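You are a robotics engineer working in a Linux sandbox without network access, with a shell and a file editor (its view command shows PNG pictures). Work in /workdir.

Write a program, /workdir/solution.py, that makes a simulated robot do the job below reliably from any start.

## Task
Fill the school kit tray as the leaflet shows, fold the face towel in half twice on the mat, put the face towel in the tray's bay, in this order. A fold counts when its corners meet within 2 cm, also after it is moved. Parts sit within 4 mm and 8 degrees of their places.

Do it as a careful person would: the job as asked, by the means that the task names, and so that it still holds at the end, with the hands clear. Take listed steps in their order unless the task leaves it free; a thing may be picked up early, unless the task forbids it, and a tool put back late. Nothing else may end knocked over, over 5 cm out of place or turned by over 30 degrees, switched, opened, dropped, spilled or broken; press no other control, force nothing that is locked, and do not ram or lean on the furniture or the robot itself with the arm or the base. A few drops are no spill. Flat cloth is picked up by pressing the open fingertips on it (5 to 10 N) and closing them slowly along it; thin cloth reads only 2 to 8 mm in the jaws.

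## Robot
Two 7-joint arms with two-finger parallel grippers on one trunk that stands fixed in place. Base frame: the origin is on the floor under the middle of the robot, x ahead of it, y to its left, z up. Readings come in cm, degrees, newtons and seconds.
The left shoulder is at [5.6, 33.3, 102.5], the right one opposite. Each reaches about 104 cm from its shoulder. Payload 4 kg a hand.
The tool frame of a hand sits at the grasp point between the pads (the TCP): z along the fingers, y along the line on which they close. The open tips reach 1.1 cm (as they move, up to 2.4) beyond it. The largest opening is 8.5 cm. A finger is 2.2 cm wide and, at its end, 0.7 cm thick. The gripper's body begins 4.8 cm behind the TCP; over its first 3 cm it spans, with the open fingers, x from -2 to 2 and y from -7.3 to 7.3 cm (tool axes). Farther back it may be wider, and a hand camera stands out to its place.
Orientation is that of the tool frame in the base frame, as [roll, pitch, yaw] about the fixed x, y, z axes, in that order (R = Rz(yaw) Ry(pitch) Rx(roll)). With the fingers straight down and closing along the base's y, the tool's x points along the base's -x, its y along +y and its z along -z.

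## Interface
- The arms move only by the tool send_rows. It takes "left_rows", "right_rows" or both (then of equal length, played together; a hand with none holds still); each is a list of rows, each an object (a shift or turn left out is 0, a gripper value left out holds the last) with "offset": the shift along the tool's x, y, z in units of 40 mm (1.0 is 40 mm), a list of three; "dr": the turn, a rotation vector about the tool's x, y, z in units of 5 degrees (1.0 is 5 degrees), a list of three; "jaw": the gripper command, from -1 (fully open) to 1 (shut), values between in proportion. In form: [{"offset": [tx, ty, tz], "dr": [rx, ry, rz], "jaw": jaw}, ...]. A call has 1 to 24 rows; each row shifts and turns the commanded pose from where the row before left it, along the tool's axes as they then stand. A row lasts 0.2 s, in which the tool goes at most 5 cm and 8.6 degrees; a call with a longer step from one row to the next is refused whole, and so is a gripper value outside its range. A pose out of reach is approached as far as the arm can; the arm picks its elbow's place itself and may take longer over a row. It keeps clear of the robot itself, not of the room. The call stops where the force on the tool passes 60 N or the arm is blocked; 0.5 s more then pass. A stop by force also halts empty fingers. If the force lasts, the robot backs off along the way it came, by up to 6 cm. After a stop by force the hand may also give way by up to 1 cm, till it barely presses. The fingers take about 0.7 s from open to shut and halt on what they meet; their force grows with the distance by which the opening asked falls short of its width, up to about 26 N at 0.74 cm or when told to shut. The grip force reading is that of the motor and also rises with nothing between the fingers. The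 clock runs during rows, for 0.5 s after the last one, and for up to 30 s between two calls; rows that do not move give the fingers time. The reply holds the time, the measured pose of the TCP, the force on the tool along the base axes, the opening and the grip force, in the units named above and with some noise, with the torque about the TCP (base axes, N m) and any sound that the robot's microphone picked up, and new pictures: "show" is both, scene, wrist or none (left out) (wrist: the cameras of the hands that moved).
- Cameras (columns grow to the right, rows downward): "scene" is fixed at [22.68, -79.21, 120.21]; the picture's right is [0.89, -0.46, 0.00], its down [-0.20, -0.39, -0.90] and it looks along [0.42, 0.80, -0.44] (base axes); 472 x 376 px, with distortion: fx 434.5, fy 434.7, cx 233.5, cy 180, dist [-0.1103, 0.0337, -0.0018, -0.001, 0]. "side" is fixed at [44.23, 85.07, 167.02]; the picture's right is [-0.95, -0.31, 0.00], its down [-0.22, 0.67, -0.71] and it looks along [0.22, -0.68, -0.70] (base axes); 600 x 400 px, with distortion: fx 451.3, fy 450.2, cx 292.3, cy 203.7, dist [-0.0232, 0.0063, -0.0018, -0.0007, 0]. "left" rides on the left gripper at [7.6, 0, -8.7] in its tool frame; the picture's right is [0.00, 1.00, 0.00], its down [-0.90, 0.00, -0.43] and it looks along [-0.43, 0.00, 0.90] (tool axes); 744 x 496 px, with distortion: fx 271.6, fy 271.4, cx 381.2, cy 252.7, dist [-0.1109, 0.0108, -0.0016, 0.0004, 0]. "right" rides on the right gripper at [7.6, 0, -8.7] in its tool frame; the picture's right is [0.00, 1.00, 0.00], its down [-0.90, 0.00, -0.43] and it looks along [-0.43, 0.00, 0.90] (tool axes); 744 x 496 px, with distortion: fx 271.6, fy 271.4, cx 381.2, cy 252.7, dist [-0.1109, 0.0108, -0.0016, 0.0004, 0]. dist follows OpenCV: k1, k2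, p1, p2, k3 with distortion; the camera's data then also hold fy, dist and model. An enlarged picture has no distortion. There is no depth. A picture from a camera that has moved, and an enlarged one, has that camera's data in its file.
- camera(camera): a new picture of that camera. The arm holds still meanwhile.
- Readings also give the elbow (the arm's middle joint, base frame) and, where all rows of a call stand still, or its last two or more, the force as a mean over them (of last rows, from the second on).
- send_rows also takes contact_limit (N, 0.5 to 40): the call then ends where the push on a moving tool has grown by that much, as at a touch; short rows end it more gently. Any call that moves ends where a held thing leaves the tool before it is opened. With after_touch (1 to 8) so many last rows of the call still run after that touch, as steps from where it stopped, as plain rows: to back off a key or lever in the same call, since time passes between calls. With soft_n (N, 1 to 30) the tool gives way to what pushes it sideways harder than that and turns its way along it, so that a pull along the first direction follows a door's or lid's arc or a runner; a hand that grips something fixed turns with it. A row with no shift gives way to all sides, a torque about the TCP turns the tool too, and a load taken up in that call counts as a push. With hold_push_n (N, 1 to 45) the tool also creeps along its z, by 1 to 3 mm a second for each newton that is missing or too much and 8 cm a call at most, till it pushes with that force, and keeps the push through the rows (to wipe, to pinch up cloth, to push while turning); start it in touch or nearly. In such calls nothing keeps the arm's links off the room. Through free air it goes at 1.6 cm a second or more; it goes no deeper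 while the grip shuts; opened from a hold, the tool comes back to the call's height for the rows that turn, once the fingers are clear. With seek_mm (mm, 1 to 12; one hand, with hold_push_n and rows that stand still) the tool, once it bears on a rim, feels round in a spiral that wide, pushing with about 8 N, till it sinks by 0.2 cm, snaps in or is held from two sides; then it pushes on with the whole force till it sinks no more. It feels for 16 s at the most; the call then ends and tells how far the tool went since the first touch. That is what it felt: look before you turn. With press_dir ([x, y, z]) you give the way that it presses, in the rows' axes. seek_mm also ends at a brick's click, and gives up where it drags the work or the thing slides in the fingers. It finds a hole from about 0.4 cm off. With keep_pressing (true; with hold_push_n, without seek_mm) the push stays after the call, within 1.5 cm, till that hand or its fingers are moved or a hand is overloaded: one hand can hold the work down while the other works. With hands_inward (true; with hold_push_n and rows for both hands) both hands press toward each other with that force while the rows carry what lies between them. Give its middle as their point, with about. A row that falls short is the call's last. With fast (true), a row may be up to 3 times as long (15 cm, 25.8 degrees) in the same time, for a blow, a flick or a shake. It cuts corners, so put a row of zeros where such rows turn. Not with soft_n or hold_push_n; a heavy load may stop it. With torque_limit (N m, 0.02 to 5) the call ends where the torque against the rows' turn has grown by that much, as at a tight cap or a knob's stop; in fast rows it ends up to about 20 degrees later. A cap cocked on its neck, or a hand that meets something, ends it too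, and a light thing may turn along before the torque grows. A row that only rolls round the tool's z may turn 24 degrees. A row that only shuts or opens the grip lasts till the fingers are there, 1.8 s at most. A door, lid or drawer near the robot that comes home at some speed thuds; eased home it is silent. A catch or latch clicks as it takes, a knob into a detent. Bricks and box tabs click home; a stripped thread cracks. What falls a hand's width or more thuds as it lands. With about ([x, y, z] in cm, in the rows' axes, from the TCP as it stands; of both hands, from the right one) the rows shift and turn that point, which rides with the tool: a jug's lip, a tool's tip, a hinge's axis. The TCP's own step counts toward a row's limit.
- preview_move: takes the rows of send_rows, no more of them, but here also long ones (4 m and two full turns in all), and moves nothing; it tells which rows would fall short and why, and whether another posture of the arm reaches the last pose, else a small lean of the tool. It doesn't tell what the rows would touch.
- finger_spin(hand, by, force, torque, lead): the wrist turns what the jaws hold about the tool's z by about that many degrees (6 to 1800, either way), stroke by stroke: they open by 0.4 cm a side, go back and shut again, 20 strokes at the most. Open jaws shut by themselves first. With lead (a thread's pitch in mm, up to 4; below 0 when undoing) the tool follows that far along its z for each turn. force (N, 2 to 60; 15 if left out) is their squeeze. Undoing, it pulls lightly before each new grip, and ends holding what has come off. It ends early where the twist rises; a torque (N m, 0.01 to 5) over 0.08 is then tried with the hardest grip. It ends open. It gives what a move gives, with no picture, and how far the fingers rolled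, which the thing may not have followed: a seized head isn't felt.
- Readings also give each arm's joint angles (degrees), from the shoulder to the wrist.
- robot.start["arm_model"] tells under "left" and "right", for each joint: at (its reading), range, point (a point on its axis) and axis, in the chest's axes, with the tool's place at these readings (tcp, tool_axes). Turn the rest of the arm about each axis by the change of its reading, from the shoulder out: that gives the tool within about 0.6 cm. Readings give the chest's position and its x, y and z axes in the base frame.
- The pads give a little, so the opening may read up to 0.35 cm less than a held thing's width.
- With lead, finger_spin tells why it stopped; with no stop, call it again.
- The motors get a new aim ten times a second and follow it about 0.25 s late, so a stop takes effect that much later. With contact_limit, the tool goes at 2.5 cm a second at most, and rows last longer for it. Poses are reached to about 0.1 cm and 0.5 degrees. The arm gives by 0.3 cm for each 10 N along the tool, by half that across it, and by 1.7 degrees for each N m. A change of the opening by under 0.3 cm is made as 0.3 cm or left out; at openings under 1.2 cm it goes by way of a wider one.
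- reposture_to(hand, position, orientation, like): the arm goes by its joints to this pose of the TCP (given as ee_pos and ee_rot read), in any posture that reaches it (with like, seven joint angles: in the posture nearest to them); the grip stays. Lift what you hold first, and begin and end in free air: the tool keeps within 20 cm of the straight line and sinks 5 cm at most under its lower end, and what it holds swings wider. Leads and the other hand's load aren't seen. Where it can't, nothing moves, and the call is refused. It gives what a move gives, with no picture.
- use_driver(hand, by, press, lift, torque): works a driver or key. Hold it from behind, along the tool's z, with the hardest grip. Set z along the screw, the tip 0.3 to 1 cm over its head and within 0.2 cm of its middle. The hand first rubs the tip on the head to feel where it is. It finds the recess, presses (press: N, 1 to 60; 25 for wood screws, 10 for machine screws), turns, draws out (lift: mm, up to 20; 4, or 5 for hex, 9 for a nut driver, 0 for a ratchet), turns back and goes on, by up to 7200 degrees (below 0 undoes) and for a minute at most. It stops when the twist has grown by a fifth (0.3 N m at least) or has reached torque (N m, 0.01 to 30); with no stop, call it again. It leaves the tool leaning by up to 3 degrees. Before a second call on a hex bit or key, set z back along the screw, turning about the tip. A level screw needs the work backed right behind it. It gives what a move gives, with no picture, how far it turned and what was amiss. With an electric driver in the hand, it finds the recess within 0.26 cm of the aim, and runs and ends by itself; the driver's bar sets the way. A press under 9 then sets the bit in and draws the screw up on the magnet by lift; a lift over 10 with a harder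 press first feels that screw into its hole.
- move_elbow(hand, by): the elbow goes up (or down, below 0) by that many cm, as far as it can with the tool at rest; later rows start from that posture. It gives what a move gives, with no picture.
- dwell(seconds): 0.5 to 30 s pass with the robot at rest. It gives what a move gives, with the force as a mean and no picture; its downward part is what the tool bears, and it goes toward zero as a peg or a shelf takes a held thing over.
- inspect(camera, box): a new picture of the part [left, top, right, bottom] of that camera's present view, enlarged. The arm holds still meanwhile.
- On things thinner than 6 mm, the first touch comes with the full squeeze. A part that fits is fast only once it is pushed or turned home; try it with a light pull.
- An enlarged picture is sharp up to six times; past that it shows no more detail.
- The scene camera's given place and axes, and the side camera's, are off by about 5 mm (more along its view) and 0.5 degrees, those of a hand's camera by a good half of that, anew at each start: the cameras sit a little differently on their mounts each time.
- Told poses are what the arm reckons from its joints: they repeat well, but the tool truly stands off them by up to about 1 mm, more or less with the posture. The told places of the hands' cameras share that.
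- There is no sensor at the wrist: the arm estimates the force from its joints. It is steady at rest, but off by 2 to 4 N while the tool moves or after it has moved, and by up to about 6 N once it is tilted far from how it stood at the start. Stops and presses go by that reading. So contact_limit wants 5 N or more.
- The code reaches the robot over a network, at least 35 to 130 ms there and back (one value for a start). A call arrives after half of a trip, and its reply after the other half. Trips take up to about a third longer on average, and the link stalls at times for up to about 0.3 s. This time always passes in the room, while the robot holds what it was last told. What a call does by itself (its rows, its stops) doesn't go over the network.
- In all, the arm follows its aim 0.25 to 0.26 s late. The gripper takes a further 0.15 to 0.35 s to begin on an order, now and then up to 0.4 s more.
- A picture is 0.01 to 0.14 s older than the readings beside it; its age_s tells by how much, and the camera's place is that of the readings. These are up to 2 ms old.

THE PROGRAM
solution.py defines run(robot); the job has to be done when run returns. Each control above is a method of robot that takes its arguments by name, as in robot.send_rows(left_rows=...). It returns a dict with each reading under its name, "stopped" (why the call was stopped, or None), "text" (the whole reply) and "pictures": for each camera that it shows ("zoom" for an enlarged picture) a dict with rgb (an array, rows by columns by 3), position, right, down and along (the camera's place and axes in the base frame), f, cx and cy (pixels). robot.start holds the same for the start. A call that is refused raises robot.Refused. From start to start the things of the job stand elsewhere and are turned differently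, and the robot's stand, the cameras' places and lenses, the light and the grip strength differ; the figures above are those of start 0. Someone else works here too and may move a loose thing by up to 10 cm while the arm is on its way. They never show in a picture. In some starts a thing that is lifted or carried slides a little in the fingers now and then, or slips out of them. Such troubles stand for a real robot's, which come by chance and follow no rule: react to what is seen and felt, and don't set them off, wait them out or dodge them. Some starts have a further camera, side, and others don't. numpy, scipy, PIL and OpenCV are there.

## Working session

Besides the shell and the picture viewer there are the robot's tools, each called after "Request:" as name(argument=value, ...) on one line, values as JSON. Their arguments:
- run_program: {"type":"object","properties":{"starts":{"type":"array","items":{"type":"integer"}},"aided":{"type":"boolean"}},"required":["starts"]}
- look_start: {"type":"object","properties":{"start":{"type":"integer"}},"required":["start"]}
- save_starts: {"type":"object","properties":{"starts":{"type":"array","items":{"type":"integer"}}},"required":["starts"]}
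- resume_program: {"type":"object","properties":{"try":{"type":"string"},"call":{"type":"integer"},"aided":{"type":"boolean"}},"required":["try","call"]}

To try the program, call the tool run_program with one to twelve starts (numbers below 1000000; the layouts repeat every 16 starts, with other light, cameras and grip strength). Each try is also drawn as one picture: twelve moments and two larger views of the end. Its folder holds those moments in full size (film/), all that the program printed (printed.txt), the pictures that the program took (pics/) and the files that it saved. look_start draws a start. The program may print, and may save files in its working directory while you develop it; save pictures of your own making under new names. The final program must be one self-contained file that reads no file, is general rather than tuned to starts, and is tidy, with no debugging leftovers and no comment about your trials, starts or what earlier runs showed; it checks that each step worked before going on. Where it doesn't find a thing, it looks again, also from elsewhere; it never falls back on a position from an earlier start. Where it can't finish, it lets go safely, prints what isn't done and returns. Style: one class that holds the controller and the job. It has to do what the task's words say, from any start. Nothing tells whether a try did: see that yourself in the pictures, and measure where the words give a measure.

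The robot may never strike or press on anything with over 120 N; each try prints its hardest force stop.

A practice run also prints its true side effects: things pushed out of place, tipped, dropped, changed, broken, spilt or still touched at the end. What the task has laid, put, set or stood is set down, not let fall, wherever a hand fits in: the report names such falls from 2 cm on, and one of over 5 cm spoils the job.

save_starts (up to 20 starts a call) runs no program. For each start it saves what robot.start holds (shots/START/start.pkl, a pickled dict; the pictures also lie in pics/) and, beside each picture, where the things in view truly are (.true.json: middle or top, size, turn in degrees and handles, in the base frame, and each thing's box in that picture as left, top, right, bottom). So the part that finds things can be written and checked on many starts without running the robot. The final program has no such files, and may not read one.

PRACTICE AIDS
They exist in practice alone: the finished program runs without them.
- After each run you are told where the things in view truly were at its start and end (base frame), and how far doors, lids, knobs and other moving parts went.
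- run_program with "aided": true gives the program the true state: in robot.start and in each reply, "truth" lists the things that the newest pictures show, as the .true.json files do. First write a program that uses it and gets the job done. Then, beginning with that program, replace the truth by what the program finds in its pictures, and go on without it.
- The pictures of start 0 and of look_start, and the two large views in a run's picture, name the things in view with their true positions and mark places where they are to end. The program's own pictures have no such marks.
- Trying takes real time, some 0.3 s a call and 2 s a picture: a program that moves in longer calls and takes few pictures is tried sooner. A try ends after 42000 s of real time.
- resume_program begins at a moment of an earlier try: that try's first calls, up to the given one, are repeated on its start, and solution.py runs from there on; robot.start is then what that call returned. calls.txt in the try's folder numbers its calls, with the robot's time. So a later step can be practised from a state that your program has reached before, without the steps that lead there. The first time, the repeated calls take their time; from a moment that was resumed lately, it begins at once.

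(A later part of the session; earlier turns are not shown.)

View /workdir/v/m.png

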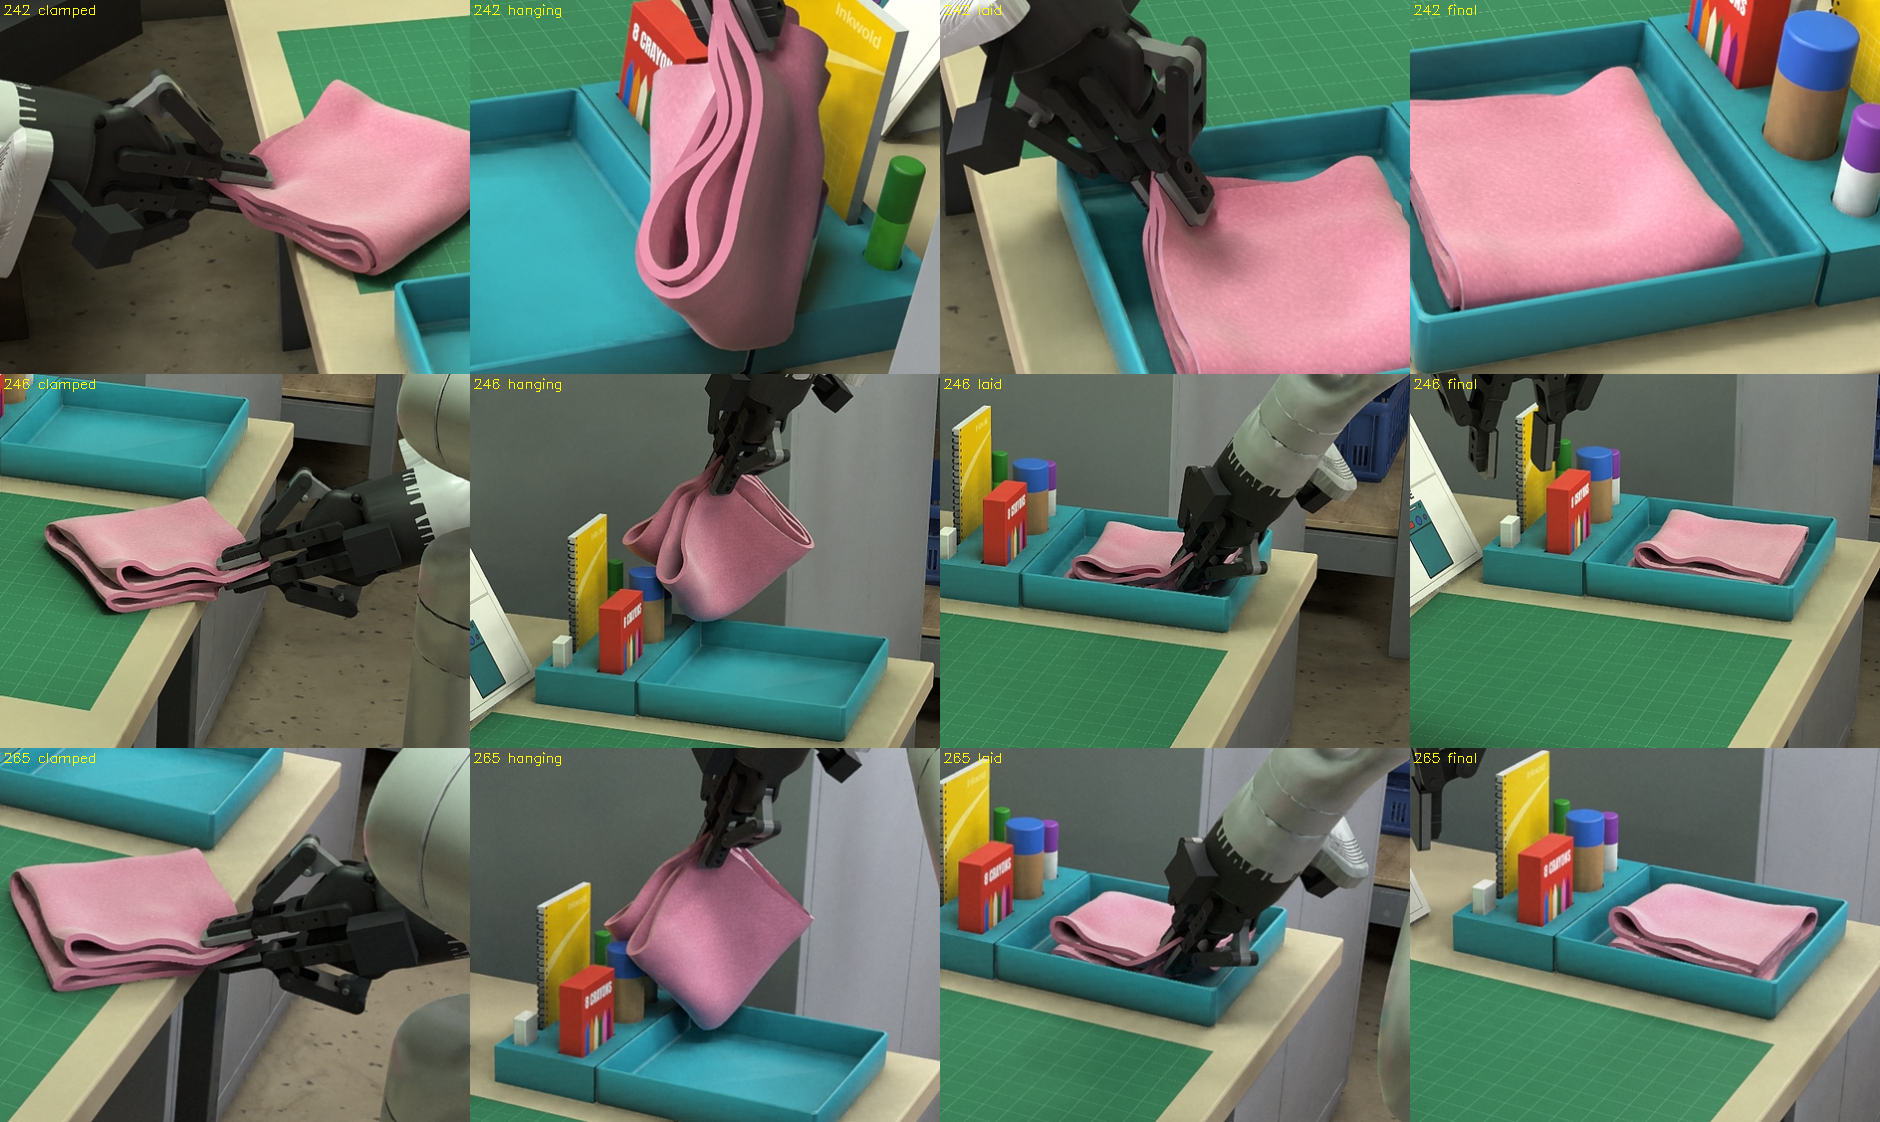

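```bash
cd /workdir; for s in 242 258 246 249 265; do echo "--- $s"; awk '/== see towel/{c++} c==1' runs/042_start$s/log.txt | grep "CORNER\|PINCH\|TOWEL pinched1\|TOWEL down2\|hold\|send 7" | cut -c1-190; grep "TOWEL seen1.0" runs/042_start$s/log.txt | cut -c1-130; done; python ts4.py 037 038 040 | cut -c1-190
```

```text
--- 242
   CORNER left -1 -1.0 vs expected [-0.22  0.01  0.  ] vs truth (2, array([ 0.2 , -0.32]))
   CORNER right -1 1.0 vs expected [-0.13  0.15  0.  ] vs truth (1, array([ 0.07, -0.19]))
341 t573 send 7 L [74.31 45.35 75.78] F [-1.0, 0.0, 7.7] w 0.34 43.0 q [2, 60, 13, 68, 4, 38, -46] 
341 t573 send 7 R [55.   25.3  75.82] F [2.2, 0.8, 6.9] w 0.42 30.7 q [52, 65, 4, 55, -4, 40, -2] 
PINCH [0.34, 0.42]
TOWEL pinched1 [[34.5, 41.3, 73.3], [54.4, 24.6, 73.9], [75.0, 45.8, 73.2], [54.9, 63.7, 73.5]] 75.4 0.96 spread 40.7
   CORNER left 1 -1.0 vs expected [0.57 1.17 0.  ] vs truth (3, array([ 0.22, -0.5 ]))
   CORNER right 1 1.0 vs expected [0.05 1.45 0.  ] vs truth (0, array([-0.01, -0.23]))
TOWEL down2 [[45.0, 32.4, 73.3], [48.8, 31.4, 75.1], [67.6, 52.7, 74.4], [65.9, 54.4, 73.8]] 76.5 0.48 spread 30.4
TOWEL seen1.0 [[45.1, 32.2, 73.3], [46.1, 33.5, 74.8], [64.8, 55.1, 74.7], [65.9, 54.2, 73.4]] 75.3 0.51 spread 30.3
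--- 258
   CORNER left -1 -1.0 vs expected [-0.05  0.28  0.  ] vs truth (2, array([ 0.05, -0.26]))
   CORNER right -1 1.0 vs expected [-0.08  0.17  0.  ] vs truth (1, array([ 0.07, -0.2 ]))
341 t579 send 7 L [74.39 45.13 75.87] F [-0.6, 1.0, 6.7] w 0.41 34.0 q [0, 60, 10, 68, 8, 38, -49] 
341 t579 send 7 R [54.96 25.21 75.8 ] F [1.1, 2.6, 7.1] w 0.44 33.5 q [54, 65, 9, 55, -10, 41, 2] 
PINCH [0.41, 0.44]
TOWEL pinched1 [[34.5, 41.4, 73.3], [54.4, 24.5, 73.9], [75.1, 45.7, 73.2], [55.1, 63.7, 73.5]] 75.3 0.96 spread 40.8
   CORNER left 1 -1.0 vs expected [0.4  1.39 0.  ] vs truth (3, array([ 0.15, -0.59]))
   CORNER right 1 1.0 vs expected [-0.59  1.74  0.  ] vs truth (0, array([ 0.02, -0.25]))
TOWEL down2 [[45.3, 31.8, 73.3], [49.5, 30.6, 75.1], [68.0, 52.3, 74.3], [65.4, 54.3, 73.6]] 76.5 0.5 spread 30.6
TOWEL seen1.0 [[45.4, 31.6, 73.3], [46.7, 32.9, 74.8], [65.6, 54.3, 74.6], [65.4, 54.3, 73.5]] 75.3 0.51 spread 30.4
--- 246
   CORNER left -1 -1.0 vs expected [-0.1  0.1  0. ] vs truth (2, array([ 0.12, -0.17]))
   CORNER right -1 1.0 vs expected [-0.27  0.07  0.  ] vs truth (1, array([0.01, 0.03]))
316 t516 send 7 L [77.44 45.92 75.84] F [-0.7, 0.8, 6.8] w 0.37 40.9 q [9, 62, 26, 70, -7, 29, -38] 
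316 t516 send 7 R [56.9  26.94 75.82] F [-1.4, 1.3, 6.7] w 0.4 40.4 q [55, 64, 8, 60, -6, 28, -5] 
PINCH [0.37, 0.4]
TOWEL pinched1 [[37.8, 44.4, 73.3], [56.6, 26.7, 73.9], [78.4, 46.6, 73.2], [59.4, 65.8, 73.5]] 75.3 0.96 spread 40.7
   CORNER left 1 -1.0 vs expected [0.15 0.63 0.  ] vs truth (3, array([ 0.25, -0.23]))
   CORNER right 1 1.0 vs expected [-0.    1.02  0.  ] vs truth (0, array([-0.09, -0.  ]))
TOWEL down2 [[44.8, 33.8, 73.3], [48.8, 32.4, 75.1], [69.1, 52.2, 74.3], [67.0, 54.5, 73.6]] 76.5 0.49 spread 30.5
TOWEL seen1.0 [[44.9, 33.5, 73.3], [46.1, 34.7, 74.8], [66.5, 54.5, 74.8], [66.9, 54.4, 73.5]] 75.3 0.5 spread 30.3
--- 249
   CORNER left -1 -1.0 vs expected [-0.07  0.03  0.  ] vs truth (2, array([ 0.09, -0.15]))
   CORNER right -1 1.0 vs expected [-0.03 -0.04  0.  ] vs truth (1, array([ 0.07, -0.17]))
311 t500 send 7 L [79.49 47.33 75.8 ] F [-0.1, 2.8, 6.8] w 0.43 19.7 q [11, 65, 27, 67, 7, 28, -58] 
311 t500 send 7 R [60.85 26.67 75.92] F [0.3, -0.2, 6.8] w 0.52 13.4 q [52, 65, 10, 63, -28, 18, 22] 
PINCH [0.43, 0.52]
TOWEL pinched1 [[40.1, 43.0, 73.3], [60.8, 26.5, 73.7], [80.7, 48.4, 73.2], [60.0, 65.9, 73.6]] 75.2 0.96 spread 41.0
   CORNER left 1 -1.0 vs expected [0.   0.46 0.  ] vs truth (3, array([ 0.24, -0.24]))
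   CORNER right 1 1.0 vs expected [0.43 0.67 0.  ] vs truth (0, array([ 0.16, -0.18]))
TOWEL down2 [[46.9, 34.0, 73.3], [50.8, 33.2, 74.7], [69.5, 54.7, 74.3], [67.3, 56.5, 73.7]] 76.3 0.49 spread 30.6
TOWEL seen1.0 [[47.4, 33.2, 73.3], [48.3, 34.8, 74.8], [66.7, 56.7, 74.8], [67.0, 56.4, 73.5]] 75.3 0.51 spread 30.4
--- 265
   CORNER left -1 -1.0 vs expected [-0.04  0.32  0.  ] vs truth (2, array([ 0.2 , -0.19]))
   CORNER right -1 1.0 vs expected [-0.26  0.17  0.  ] vs truth (1, array([-0.06, -0.12]))
331 t571 send 7 L [79.42 47.57 75.81] F [-1.1, -0.7, 6.0] w 0.4 31.8 q [7, 66, 25, 60, -3, 37, -47] 
331 t571 send 7 R [61.19 26.79 75.79] F [-1.3, 0.2, 7.5] w 0.4 32.1 q [49, 68, 6, 51, -12, 32, 10] 
PINCH [0.4, 0.4]
TOWEL pinched1 [[40.2, 42.3, 73.3], [60.8, 26.4, 73.9], [80.4, 48.4, 73.2], [59.6, 65.7, 73.6]] 75.3 0.95 spread 40.7
   CORNER left 1 -1.0 vs expected [-0.46  0.67  0.  ] vs truth (3, array([ 0.41, -0.27]))
   CORNER right 1 1.0 vs expected [-0.62  0.88  0.  ] vs truth (0, array([ 0.05, -0.26]))
TOWEL down2 [[47.4, 33.0, 73.3], [51.8, 31.7, 75.1], [70.2, 53.7, 74.2], [67.2, 55.9, 73.6]] 76.5 0.52 spread 30.8
TOWEL seen1.0 [[47.6, 32.7, 73.3], [49.0, 33.8, 74.8], [67.8, 55.7, 74.6], [67.2, 55.9, 73.6]] 75.0 0.52 spread 30.6
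037  21 L5  f1 [ 0.3  0.2][ 1.5 -0.1] n1 | f2 [ 0.3  0.3][ 0.2  0.3][-0.8  0.8] 1.2 | 1.1 | [ 0.8  0.5][ 0.7  0.2][-0.2  0.6] 1.0 w
037  34 L2  f1 [ 0.3 -0.1][ 1.9 -0.0] n1 | f2 [ 0.4  0.1][ 0.6 -0.4][ 0.4 -0.6] 0.7 | 0.5 | [ 0.3  0.0][ 0.2 -0.4][-0.6 -0.2] 0.9 w
037  35 L3  f1 [ 0.2  0.7][ 1.4 -0.7] n1 | f2 [ 0.1  0.9][ 0.4  0.1][-1.4  0.7] 1.9 | 1.8 | [ 0.2  0.5][ 0.5 -0.5][-1.1 -0.1] 1.7 w
037  36 L4  f1 [ 0.6  0.2][ 1.6  0.0] n1 | f2 [ 0.6  0.3][ 0.1 -0.5][-16.6  3.8] 17.5 | [ 0.6  0.3][ 0.1 -0.5][-16.6  3.8] 17.5 w
037  39 L7  f1 [ 0.2 -0.5][ 2.1 -0.1] n1 | f2 [ 0.3 -0.3][ 0.4 -0.7][-0.3 -0.3] 0.8 | 0.8 | [ 0.2 -0.3][-0.0 -1.1][-1.2 -0.5] 1.3 w
037  41 L9  f1 [ 0.5 -0.9][ 2.0 -0.4] n1 | f2 [ 0.6 -0.7][ 0.4 -0.8][ 0.3 -0.7] 0.9 | 0.7 | [ 0.2 -0.6][-0.1 -1.1][-0.6 -0.5] 1.1 w
037  42 L10 f1 [-0.0  0.6][ 1.0 -0.2] n1 | f2 [-0.0  0.7][-0.1  0.0][-1.6  0.2] 1.7 | 1.3 | [ 0.5  0.8][ 0.5 -0.6][-0.9 -0.5] 1.9 w
037  45 L13 f1 [ 0.1 -0.2][ 1.0 -0.2] n1 | f2 [ 0.1 -0.2][ 0.1 -0.5][-1.2 -0.7] 1.4 | 1.2 | [ 0.4 -0.1][ 0.5 -1.1][-0.8 -1.4] 1.8 w
037  46 L14 f1 [ 0.4  0.0][ 1.3  0.1] n1 | f2 [ 0.4  0.1][ 0.6 -0.5][-0.8 -0.8] 1.5 | 1.3 | [ 0.5  0.1][ 0.8 -1.1][-0.5 -1.0] 1.5 w
037  51 L3  f1 [-0.3  0.8][ 1.2 -0.4] n1 | f2 [-0.2  1.1][ 0.1  0.6][-1.2  1.1] 1.7 | 1.4 | [-0.2  0.9][ 0.1 -0.2][-1.1  0.4] 1.3 w
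037  61 L13 f1 [-0.0  0.1][ 1.0 -0.5] n1 | f2 [-0.0  0.1][ 1.2 -0.5][ 0.0 -0.1] 1.3 | 1.7 | [ 0.4  0.7][ 1.6 -0.4][ 0.4  0.1] 1.6 w
038 200 L8  f1 [ 0.6  0.1][ 0.5 -1.1] n2 | f2 [ 0.5  0.3][ 1.5  0.1][ 0.5  1.0] 1.5 | 1.6 | [ 0.5  0.3][ 1.4 -0.6][ 0.3  0.3] 1.5 w 0.72 0.43 1.01 0.77 0.77 0.89
038 201 L9  f1 [-0.0 -0.1][ 1.7 -0.5] n1 | f2 [-0.0 -0.1][ 0.4 -2.2][-0.3 -1.7] 2.2 | 2.0 | [-0.0 -0.8][-0.6 -2.6][-1.6 -1.3] 2.7 w 0.92 0.82 0.82 1.06
038 202 L10 f1 [ 1.0  0.2][ 1.7 -0.1] n1 | f2 [ 1.0  0.2][ 0.3  0.7][ 0.2  0.7] 1.0 | 1.1 | [ 1.3  0.0][ 0.6  0.1][ 0.2  0.2] 1.3 w 0.8 0.71 0.71 0.88
038 203 L11 f1 [ 0.9  0.2][ 1.5  0.9] n1 | f2 [ 0.9  0.2][ 0.6  0.4][-0.7 -1.0] 2.0 | 1.8 | [ 1.0 -0.3][ 0.6 -0.7][-1.1 -1.8] 2.6 w 0.79 0.77 0.77 0.96
038 204 L12 f1 [ 0.5  0.1][ 0.2 -1.2] n2 | f2 [ 0.4  0.3][ 1.6 -0.0][ 0.2  1.2] 1.9 | 1.8 | [ 0.5 -0.6][ 1.7 -1.6][ 0.1 -0.7] 2.3 w 0.49 0.43 0.88 0.85 0.85 0.95
038 205 L13 f1 [ 0.3  0.3][ 1.8 -0.4] n1 | f2 [ 0.3  0.3][ 0.1  0.3][-0.7  0.8] 1.1 | 0.8 | [ 0.4  0.0][ 0.2 -0.6][-0.8 -0.1] 1.2 w 1.01 0.84 0.84 1.05
038 206 L14 f1 [ 0.9  0.1][ 1.6 -0.0] n1 | f2 [ 0.9  0.1][ 0.5  0.6][ 0.3  0.4] 0.9 | 1.1 | [ 1.1  0.0][ 0.7  0.0][ 0.3 -0.2] 1.1 w 0.71 0.64 0.64 0.99
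038 207 L15 f1 [ 1.0  0.3][ 1.5 -0.2] n2 | f2 [ 0.8  0.3][ 1.4  0.8][-0.1  1.3] 1.6 | 1.5 | [ 0.8 -1.3][ 1.4 -1.6][ 0.0 -1.1] 2.1 w 0.4 0.8 0.72 0.72 0.85
038 208 L0  f1 [ 0.3  0.3][ 1.6 -0.1] n1 | f2 [ 0.3  0.4][-0.2  0.6][-0.9  1.1] 1.4 | 1.2 | [ 0.3  0.1][-0.1 -0.1][-1.0  0.4] 1.3 w 0.84 0.76 0.76 1.04
038 209 L1  f1 [ 0.1 -0.2][-0.3 -0.3] n2 | f2 [-0.0 -0.1][ 0.4  1.0][-4.6  2.1] 5.1 | 4.2 | [ 0.2 -0.8][ 0.6 -0.5][-3.0  1.1] 3.9 w 0.6 0.48 0.64 0.52 0.52 0.81 0.85
038 214 L6  f1 [ 0.1 -0.2][ 1.8 -0.1] n1 | f2 [ 0.1 -0.1][-0.0 -1.5][-0.3 -1.6] 1.7 | 1.2 | [ 0.4 -0.7][-0.3 -2.7][-1.1 -2.1] 2.7 w 0.88 0.85 0.85 1.04
040 216 L8  f1 [ 0.8  0.1][ 1.9  0.2] n1 | f2 [ 0.8  0.2][ 1.2  0.5][ 0.4  0.5] 1.3 | 1.4 | [ 0.9  0.1][ 1.2 -0.1][ 0.2  0.1] 1.2 w 0.59 0.56 0.56 0.92
040 218 L10 f1 [ 1.1 -0.2][ 2.2 -0.0] n1 | f2 [ 1.1 -0.1][-0.7  0.8][-0.3  0.8] 2.0 | 2.0 | [ 1.1 -0.3][-0.7 -0.1][-0.5  0.0] 1.8 w 0.8 0.63 0.63 0.94
040 220 L12 f1 [ 0.4  0.2][ 1.5 -0.2] n1 | f2 [ 0.3  0.3][ 0.7  0.4][-0.5  0.6] 1.2 | 1.2 | [ 0.8  1.0][ 1.0  0.6][-0.4  0.7] 1.4 w 0.65 0.6 0.6 0.88
040 222 L14 f1 [ 0.3 -0.2][ 1.3 -0.2] n1 | f2 [ 0.3 -0.1][ 0.5  0.3][-0.8  0.3] 1.3 | 1.2 | [ 0.9  0.2][ 0.9  0.3][-0.5  0.3] 1.4 w 0.68 0.65 0.65 0.97
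040 224 L0  f1 [ 0.8  0.0][ 2.2  0.0] n1 | f2 [ 0.7  0.1][ 0.1  0.7][ 0.3  0.7] 0.8 | 1.0 | [ 0.7 -0.1][ 0.3  0.1][ 0.1  0.1] 0.7 w 0.72 0.68 0.68 1.01
040 225 L1  f1 [ 0.3  0.4][ 1.6 -0.3] n1 | f2 [ 0.3  0.4][-0.1  0.9][-1.3  1.2] 1.8 | 1.5 | [ 0.5  0.2][-0.0  0.3][-1.3  0.5] 1.8 w 0.97 0.87 0.87 0.97
040 227 L3  f1 [ 0.9  0.2][ 2.0  0.2] n1 | f2 [ 0.9  0.3][-0.4  0.6][-0.1  0.3] 1.3 | 1.1 | [ 1.6  0.4][ 0.3  0.5][ 0.1  0.3] 1.7 w 0.84 0.68 0.68 1.0
040 228 L4  f1 [ 0.7  0.2][ 1.8  0.0] n1 | f2 [ 0.6  0.4][ 0.2  0.7][-0.9  0.5] 1.4 | 1.2 | [ 0.6  0.1][ 0.2  0.2][-0.9 -0.0] 1.5 w 0.92 0.84 0.84 1.04
040 229 L5  f1 [ 0.8  0.6][ 1.5 -0.3] n1 | f2 [ 0.9  0.6][ 1.1  1.3][ 0.3  1.3] 1.7 | 1.7 | [ 1.0  0.5][ 1.0  0.9][-0.0  1.1] 1.3 w 0.68 0.64 0.64 0.92
hand -1 26 median [ 0.4  0.3  0.3  0.5 -0.7  0.7  0.6  0.1  0.6 -0.2 -0.5  0.1] sd [ 0.4  0.3  0.6  0.5  3.2  0.9  0.4  0.5  0.6  0.6  3.2  1.0]
hand 1 5 median [ 0.3 -0.1  0.4 -0.8 -0.3 -0.7  0.2 -0.6 -0.1 -1.1 -1.1 -0.5] sd [ 0.2  0.3  0.2  0.6  0.3  0.6  0.1  0.3  0.3  0.9  0.4  0.7]
```

```bash
cd /workdir; ls; wc -l src/*; cat mk.sh; cat src/a_head.py
```

```text
__pycache__
base.py
core.py
dump.py
e1.py
ed.py
geo.py
hand.py
lay.py
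mk.sh
mont.py
mounts.pkl
pics
pv.py
q.sh
runs
shots
shots.py
solution.py
src
start0
t.py
t1.py
t10.py
t11.py
t12.py
t2.py
t3.py
t4.py
t5.py
t6.py
t7.py
t8.py
t9.py
tc.py
tcol.py
te.py
tedge.py
tg.py
tlean.py
tlie.py
tm.py
tn.py
tplan.py
ts.py
ts2.py
ts3.py
ts4.py
ts5.py
tstat.py
tv.py
tw.py
tw2.py
v
     1 src/_q.py
   293 src/a_head.py
   268 src/a_see.py
    68 src/aid1.py
   181 src/b_move.py
   276 src/c_see.py
   139 src/d_plan.py
    47 src/dev.py
   105 src/dev2.py
   255 src/e_parts.py
   324 src/f_towel.py
     6 src/x0.py
    24 src/x1.py
    33 src/x10.py
     7 src/x11.py
    31 src/x2.py
     9 src/x3.py
    15 src/x4.py
    61 src/x5.py
    50 src/x6.py
    60 src/x7.py
    58 src/x8.py
    74 src/x9.py
  2385 total
#!/bin/bash
cd /workdir/src; cat a_head.py a_see.py b_move.py c_see.py d_plan.py e_parts.py $( [ -f f_towel.py ] && echo f_towel.py ) dev.py dev2.py "$@" > ../solution.py; python -m py_compile ../solution.py && wc -l ../solution.py
"""Fills the school kit tray, folds the face towel twice and lays it in the tray's bay.

Lengths are in cm and angles in degrees, in the robot's base frame. The frame of the tray, and of
a part that sits in it, has x from the bay toward the sockets, y to the left and z up.
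"""
import contextlib
import functools
import itertools
from collections import namedtuple

import cv2
import numpy as np
from scipy import ndimage, spatial
from scipy.spatial.transform import Rotation

X, Y, UP = np.eye(3)
HANDS = ('left', 'right')
SIDE = {'left': 1, 'right': -1}
OTHER = {'left': 'right', 'right': 'left'}
SHOULDER = {'left': np.array([6, 33, 102.5]), 'right': np.array([6, -33, 102.5])}
UPPER_ARM, FOREARM, WRIST = 42.1, 31.4, 30.95
LEAST_BEND = 6.  # the wrist flips where it straightens
TABLE = 73.0
CLEAR = TABLE + 17.5

TRAY_HEIGHT, FLOOR = 3.5, .4
BAY, BAY_SIZE = np.array([-5., 0, 0]), 19.2
MAT = np.array([1, 31.5, 0])
LEAFLET = np.array([(u, v, z) for u, z in ((17.5, 0), (24, 0), (32, 25.5), (38, 25.5)) for v in (1, 61)])
TOWEL, TOWEL_THICKNESS = 30.2, .6
CABINET = (-2, -40, 0), (30, -24, 50)
FRONT_EDGE = -19.
PULL = 11.  # how far the tray is drawn toward the robot while it is filled
SECOND_GRIP = 7.
PINCH = 4.5  # the opening of the jaws as they are pressed on cloth
INSET = 1.9  # the second pinch lies so near the end that the outer finger scoops up both layers
LEAST_WIDTH = {1: .15, 2: .49, 4: .8}  # what the jaws read with so many layers of towel in them
OVERHANG = 5.2  # how far the folded towel's corners are slid over the table's edge

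# The hand's ways with the folded towel, as (x, z, tilt, opening): from the table's edge, and from the middle of the bay.
CLAMPING = ((-9, 5, 55, 8.5), (-8, -4.8, 72, 8.5), (-.7, -4.8, 75, 8.5), (-.8, -3.8, 75, 8.5), (-1.6, -2.2, 75, 8.5),
            (-2, -.9, 75, 8.5), (-1.5, -.2, 67, 1.8))
LIFTING = ((0, 6, 40, 1.3), (4, 17, 25, 1.3), (5, 23, 25, 1.3))
LAYING = ((6, 23, 25, 1.3), (10.5, 19, 28, 1.3), (10.5, 17.5, 28, 1.3), (4.5, 13, 30, 1.3), (-3, 6, 33, 1.3), (-6.2, 1.8, 33, 1.3))
LEAVING = ((-6.2, 1.8, 33, 3.5), (-9, 6, 33, 3.5), (-9.5, 11, 30, 3.5))

# The share of red in each colour, and its share of blue as the imaginary part.
COLOURS = {'beige': [.375 + .27j], 'mat': [.24 + .31j, .3 + .29j], 'pink': [.47 + .28j, .43 + .3j, .4 + .315j, .372 + .328j], 'teal': [.14 + .435j, .25 + .385j],
           'white': [.338 + .315j], 'brown': [.46 + .2j], 'yellow': [.54 + .05j, .49 + .12j], 'red': [.6 + .17j, .69 + .12j],
           'green': [.24 + .2j, .3 + .17j], 'blue': [.18 + .52j, .24 + .46j], 'purple': [.37 + .41j]}
TABLE_COLOUR = np.array([.375, .355, .27])
GROUND = ('beige', 'mat', 'pink', 'teal')
UNSEEN = .35

# cap: the length of the upper end that has the colour; socket and hole: the place and size of its opening in the tray.
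Part = namedtuple('Part', 'name size round colour cap socket hole')
NOTEBOOK = Part('notebook', (.7, 9.4, 14.6), False, 'yellow', 10.5, (13.5, 0), (.91, 9.7))
ERASER = Part('eraser', (1.25, 2.2, 5.6), False, 'white', 5.6, (13.21, 7.51), (1.47, 2.48))
HIGHLIGHTER = Part('highlighter', (1.6, 1.6, 9.), True, 'green', 9., (13.21, -7.41), (1.8,))
CRAYONS = Part('crayon box', (2.3, 6.1, 9.5), False, 'red', 9.5, (8., 5.61), (2.58, 6.39))
TUBE = Part('pencil tube', (3.6, 3.6, 10.), True, 'blue', 2.8, (8., -2.), (3.82,))
GLUE = Part('glue stick', (2., 2., 8.5), True, 'purple', 2.6, (8., -7.11), (2.21,))
SPIRAL = .4  # the share of the notebook's width that is its binding
LEAFLET_ORDER = (NOTEBOOK, ERASER, HIGHLIGHTER, CRAYONS, TUBE, GLUE)


class Pose(namedtuple('Pose', 'p R')):
    """A place and a rotation matrix; a @ b chains two poses."""

    def __matmul__(self, other):
        return Pose(self.p + self.R @ other.p, self.R @ other.R)

    def inverse(self):
        return Pose(-self.p @ self.R, self.R.T)

    def shifted(self, by):
        return Pose(self.p + by, self.R)

    def apply(self, points):
        return np.asarray(points, float) @ self.R.T + self.p

    def local(self, points):
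        return (np.asarray(points, float) - self.p) @ self.R


# tool: the TCP in the part's frame; skew: by how much the jaws meet the part askew before they shut.
Grip = namedtuple('Grip', 'tool width lean skew cost')
# One hand's share of a part's way: it takes the part at `source` and brings it to `target`.
Leg = namedtuple('Leg', 'hand grip source target')


def ending(legs, target):
    return legs[:-1] + [legs[-1]._replace(target=target)]


def turn(axis, degrees):
    return Rotation.from_rotvec(np.radians(degrees) * np.asarray(axis, float)).as_matrix()


def rz(degrees):
    return turn(UP, degrees)


def place(x=0., y=0., z=0., yaw=0.):
    return Pose(np.array([x, y, z], float), rz(yaw))


def norm(v):
    return np.linalg.norm(v, axis=-1)


def unit(v):
    return v / np.maximum(norm(v), 1e-9)[..., None]


def flat(v):
    return unit(np.asarray(v, float) * [1, 1, 0])


def at(p, z):
    return np.array([p[0], p[1], z], float)


def heading(v):
    return np.degrees(np.arctan2(v[..., 1], v[..., 0]))


def wrap(angle, period=360.):
    return (angle + period / 2) % period - period / 2


def above(value, limit, scale):
    """A cost that grows with the square of the excess over a limit."""
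    return (np.maximum(value - limit, 0) / scale) ** 2


def cheapest(options):
    return min(options, key=lambda option: option[0], default=(np.inf, None))


def tool(azimuth, lean=0.):
    """Fingers down and leaning toward the azimuth, the camera on that side, the jaws closing across."""
    return rz(azimuth) @ turn(Y, -lean) @ np.diag([1., -1, -1])


def jaw(width):
    return float(np.clip(1 - width / 4.25, -1, 1))


def tip(width):
    """How far the fingertips stand beyond the TCP at an opening."""
    return 2.4 - 5.715 * (1 - np.sqrt(1 - ((width / 2 - .52) / 5.715) ** 2))


def hand_boxes(width):
    """The hand at an opening, as boxes in the tool frame: (middles, half sizes)."""
    h, t = width / 2, tip(width)
    knuckle, elbow = h + 3.3, 6.2 + .13 * width
    finger = [(-1.1, 1.1, h, h + .7, t - 3.75, t), (-1.1, 1.1, h, h + 1.35, t - 4.2, t - .65),
              (-1.95, 1.95, h + .2, h + 1.4, t - 7, t - 3.5), (-1.35, 1.35, h, knuckle, t - 5.7, t - 4.2),
              (-1.35, 1.35, h, max(knuckle, (knuckle + elbow) / 2), t - 7.4, t - 5.7), (-1.35, 1.35, 0, elbow, -9, t - 7.4)]
    body = [(-2, 2, -4.2, 4.2, -10, -4.7), (-3.8, 3.8, -3.8, 3.8, -14, -10), (-5.5, -3.2, -1.5, 1.5, -11.9, -8.2),
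            (6.4, 9.6, -1.5, 1.5, -11.4, -8.2), (3, 7, -.8, .8, -12.5, -10), (3, 7.7, -4.6, 4.6, -16.7, -13.5),
            (-4.6, 4.6, -4.6, 4.6, -36, -14)]
    boxes = np.array(finger + [(a, b, -d, -c, e, f) for a, b, c, d, e, f in finger] + body).reshape(-1, 3, 2)
    return boxes.mean(2), np.diff(boxes)[..., 0] / 2


def box_points(low, high, spacing):
    """Points spread over the faces of a box."""
    axes = [np.linspace(a, b, int(np.ceil((b - a) / spacing)) + 1) for a, b in zip(low, high)]
    points = np.stack(np.meshgrid(*axes), -1).reshape(-1, 3)
    return points[((points == low) | (points == high)).any(1)]


@functools.lru_cache(None)
def hand_points(width, spacing):
    return np.vstack([box_points(m - s, m + s, spacing) for m, s in zip(*hand_boxes(width))])


def part_points(part, spacing=1.2):
    a, b, height = part.size
    points = box_points((-a / 2, -b / 2, 0), (a / 2, b / 2, height), spacing)
    if part.round:
        points[:, :2] *= np.minimum(1, a / 2 / np.maximum(norm(points[:, :2]), 1e-6))[:, None]
    return points


def hand_gap(hand_pose, width, points):
    """The least distance between the hand and some points; below zero where they meet."""
    local = hand_pose.local(points)
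    local = local[(np.abs(local[:, :2]) < 13).all(1) & (local[:, 2] < 6)]
    if not len(local):
        return 3.
    middles, halves = hand_boxes(width)
    return min(3., (np.abs(local[:, None] - middles) - halves).max(2).min())


def wrist_offset(hand, pose):
    return pose.p - WRIST * pose.R[:, 2] - SHOULDER[hand]


def roll(hand, pose):
    """Roughly the last joint's angle: zero with the camera on the side away from the shoulder."""
    return -heading(flat(wrist_offset(hand, pose)) @ pose.R)


def joints(hand, pose):
    """Shoulder, elbow (as high as it goes), wrist and TCP."""
    offset = wrist_offset(hand, pose)
    span, along = norm(offset), unit(offset)
    ahead = np.clip((UPPER_ARM ** 2 + span ** 2 - FOREARM ** 2) / (2 * span), 0, UPPER_ARM)
    elbow = ahead * along + np.sqrt(UPPER_ARM ** 2 - ahead ** 2) * unit(UP - along[2] * along)
    return np.array([0 * UP, elbow, offset, pose.p - SHOULDER[hand]]) + SHOULDER[hand]


def wrist_angles(hand, pose):
    """How far the wrist bends toward the shoulder, how far it bends in all, and how far the tool is twisted."""
    shoulder, elbow, wrist, _ = joints(hand, pose)
    forearm, fingers = unit(wrist - elbow), pose.R[:, 2]
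    inward = np.cross(flat(np.cross(UP, wrist - shoulder)), forearm)
    twist = wrap(heading(np.cross(forearm, fingers) @ pose.R) + 90)
    return np.degrees(np.arctan2(fingers @ inward, fingers @ forearm)), np.degrees(np.arccos(fingers @ forearm)), twist


def strain(hand, pose):
    """How near a pose, and the 4 cm over it, come to the arm's limits; infinite beyond them."""
    offset = wrist_offset(hand, pose)
    span = norm(offset)
    if not 28 < span < 72.4 or norm(offset + 4 * UP) > 72.9:
        return np.inf
    inward, bend, twist = wrist_angles(hand, pose)
    twist = max(abs(twist), abs(roll(hand, pose)))
    if inward < LEAST_BEND or bend > 110 or twist > 150:
        return np.inf
    return above(span, 66, 3) + above(-span, -36, 3) + above(-inward, -16, 4) + above(bend, 90, 10) + above(twist, 80, 35)


def polyline(corners, step):
    """Points at even steps along a broken line, from the first step to its end."""
    corners = np.array(corners, float)
    run = np.r_[0, np.cumsum(norm(np.diff(corners[:, :3], axis=0)))]
    marks = np.linspace(0, run[-1], int(run[-1] / step) + 2)[1:]
    return np.stack([np.interp(marks, run, column) for column in corners.T], 1)


def way(frame, *points):
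    """Points given in a level frame, as (x, y, z, yaw) in the base frame."""
    return [(*frame.apply(point), heading(frame.R[:, 0])) for point in points]


def arc(start, end, step, turning):
    """Level frames at even steps from one to another."""
    yaw, angle = heading(start.R[:, 0]), heading(end.R[:, 0] @ start.R)
    count = int(max(norm(end.p - start.p) / step, abs(angle) / turning)) + 1
    return [place(*start.p + t * (end.p - start.p), yaw + t * angle) for t in np.arange(1, count + 1) / count]


def between(corners, sides):
    """The frame in the middle of an edge: its y runs from the corner on side -1 to that on side 1."""
    along = sum(sides[hand] * corners[hand] for hand in HANDS)
    return place(*sum(corners.values()) / 2, heading(along) - 90)


def fingertips(point, R, width):
    """The pose of a hand whose rounded fingertips rest on a point."""
    return Pose(point + .5 * UP - (tip(width) - .5) * R[:, 2] + .6 * np.clip(4 * R[2, 0], -1, 1) * R[:, 0], R)


def tilted(frame, x, z, tilt, width, axes):
    """The pose of a hand that tilts toward a frame's x, one finger under the other and its tip at x and z."""
    R = frame.R @ turn(Y, -tilt)
    return Pose(frame.apply([x, 0, z]) + R @ (width / 2 * X - tip(width) * axes[:, 2]), R @ axes)


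def angle_between(a, b):
    return np.degrees(Rotation.from_matrix(a.R.T @ b.R).magnitude())


class Failed(Exception):
    """A step did not work."""


class Slipped(Failed):
    """A thing has slipped out of the fingers."""


class Moved(Failed):
    """A part is not where it was seen."""

    def __init__(self, part):
        super().__init__('the %s is not where it was' % part.name)
        self.part = part
```

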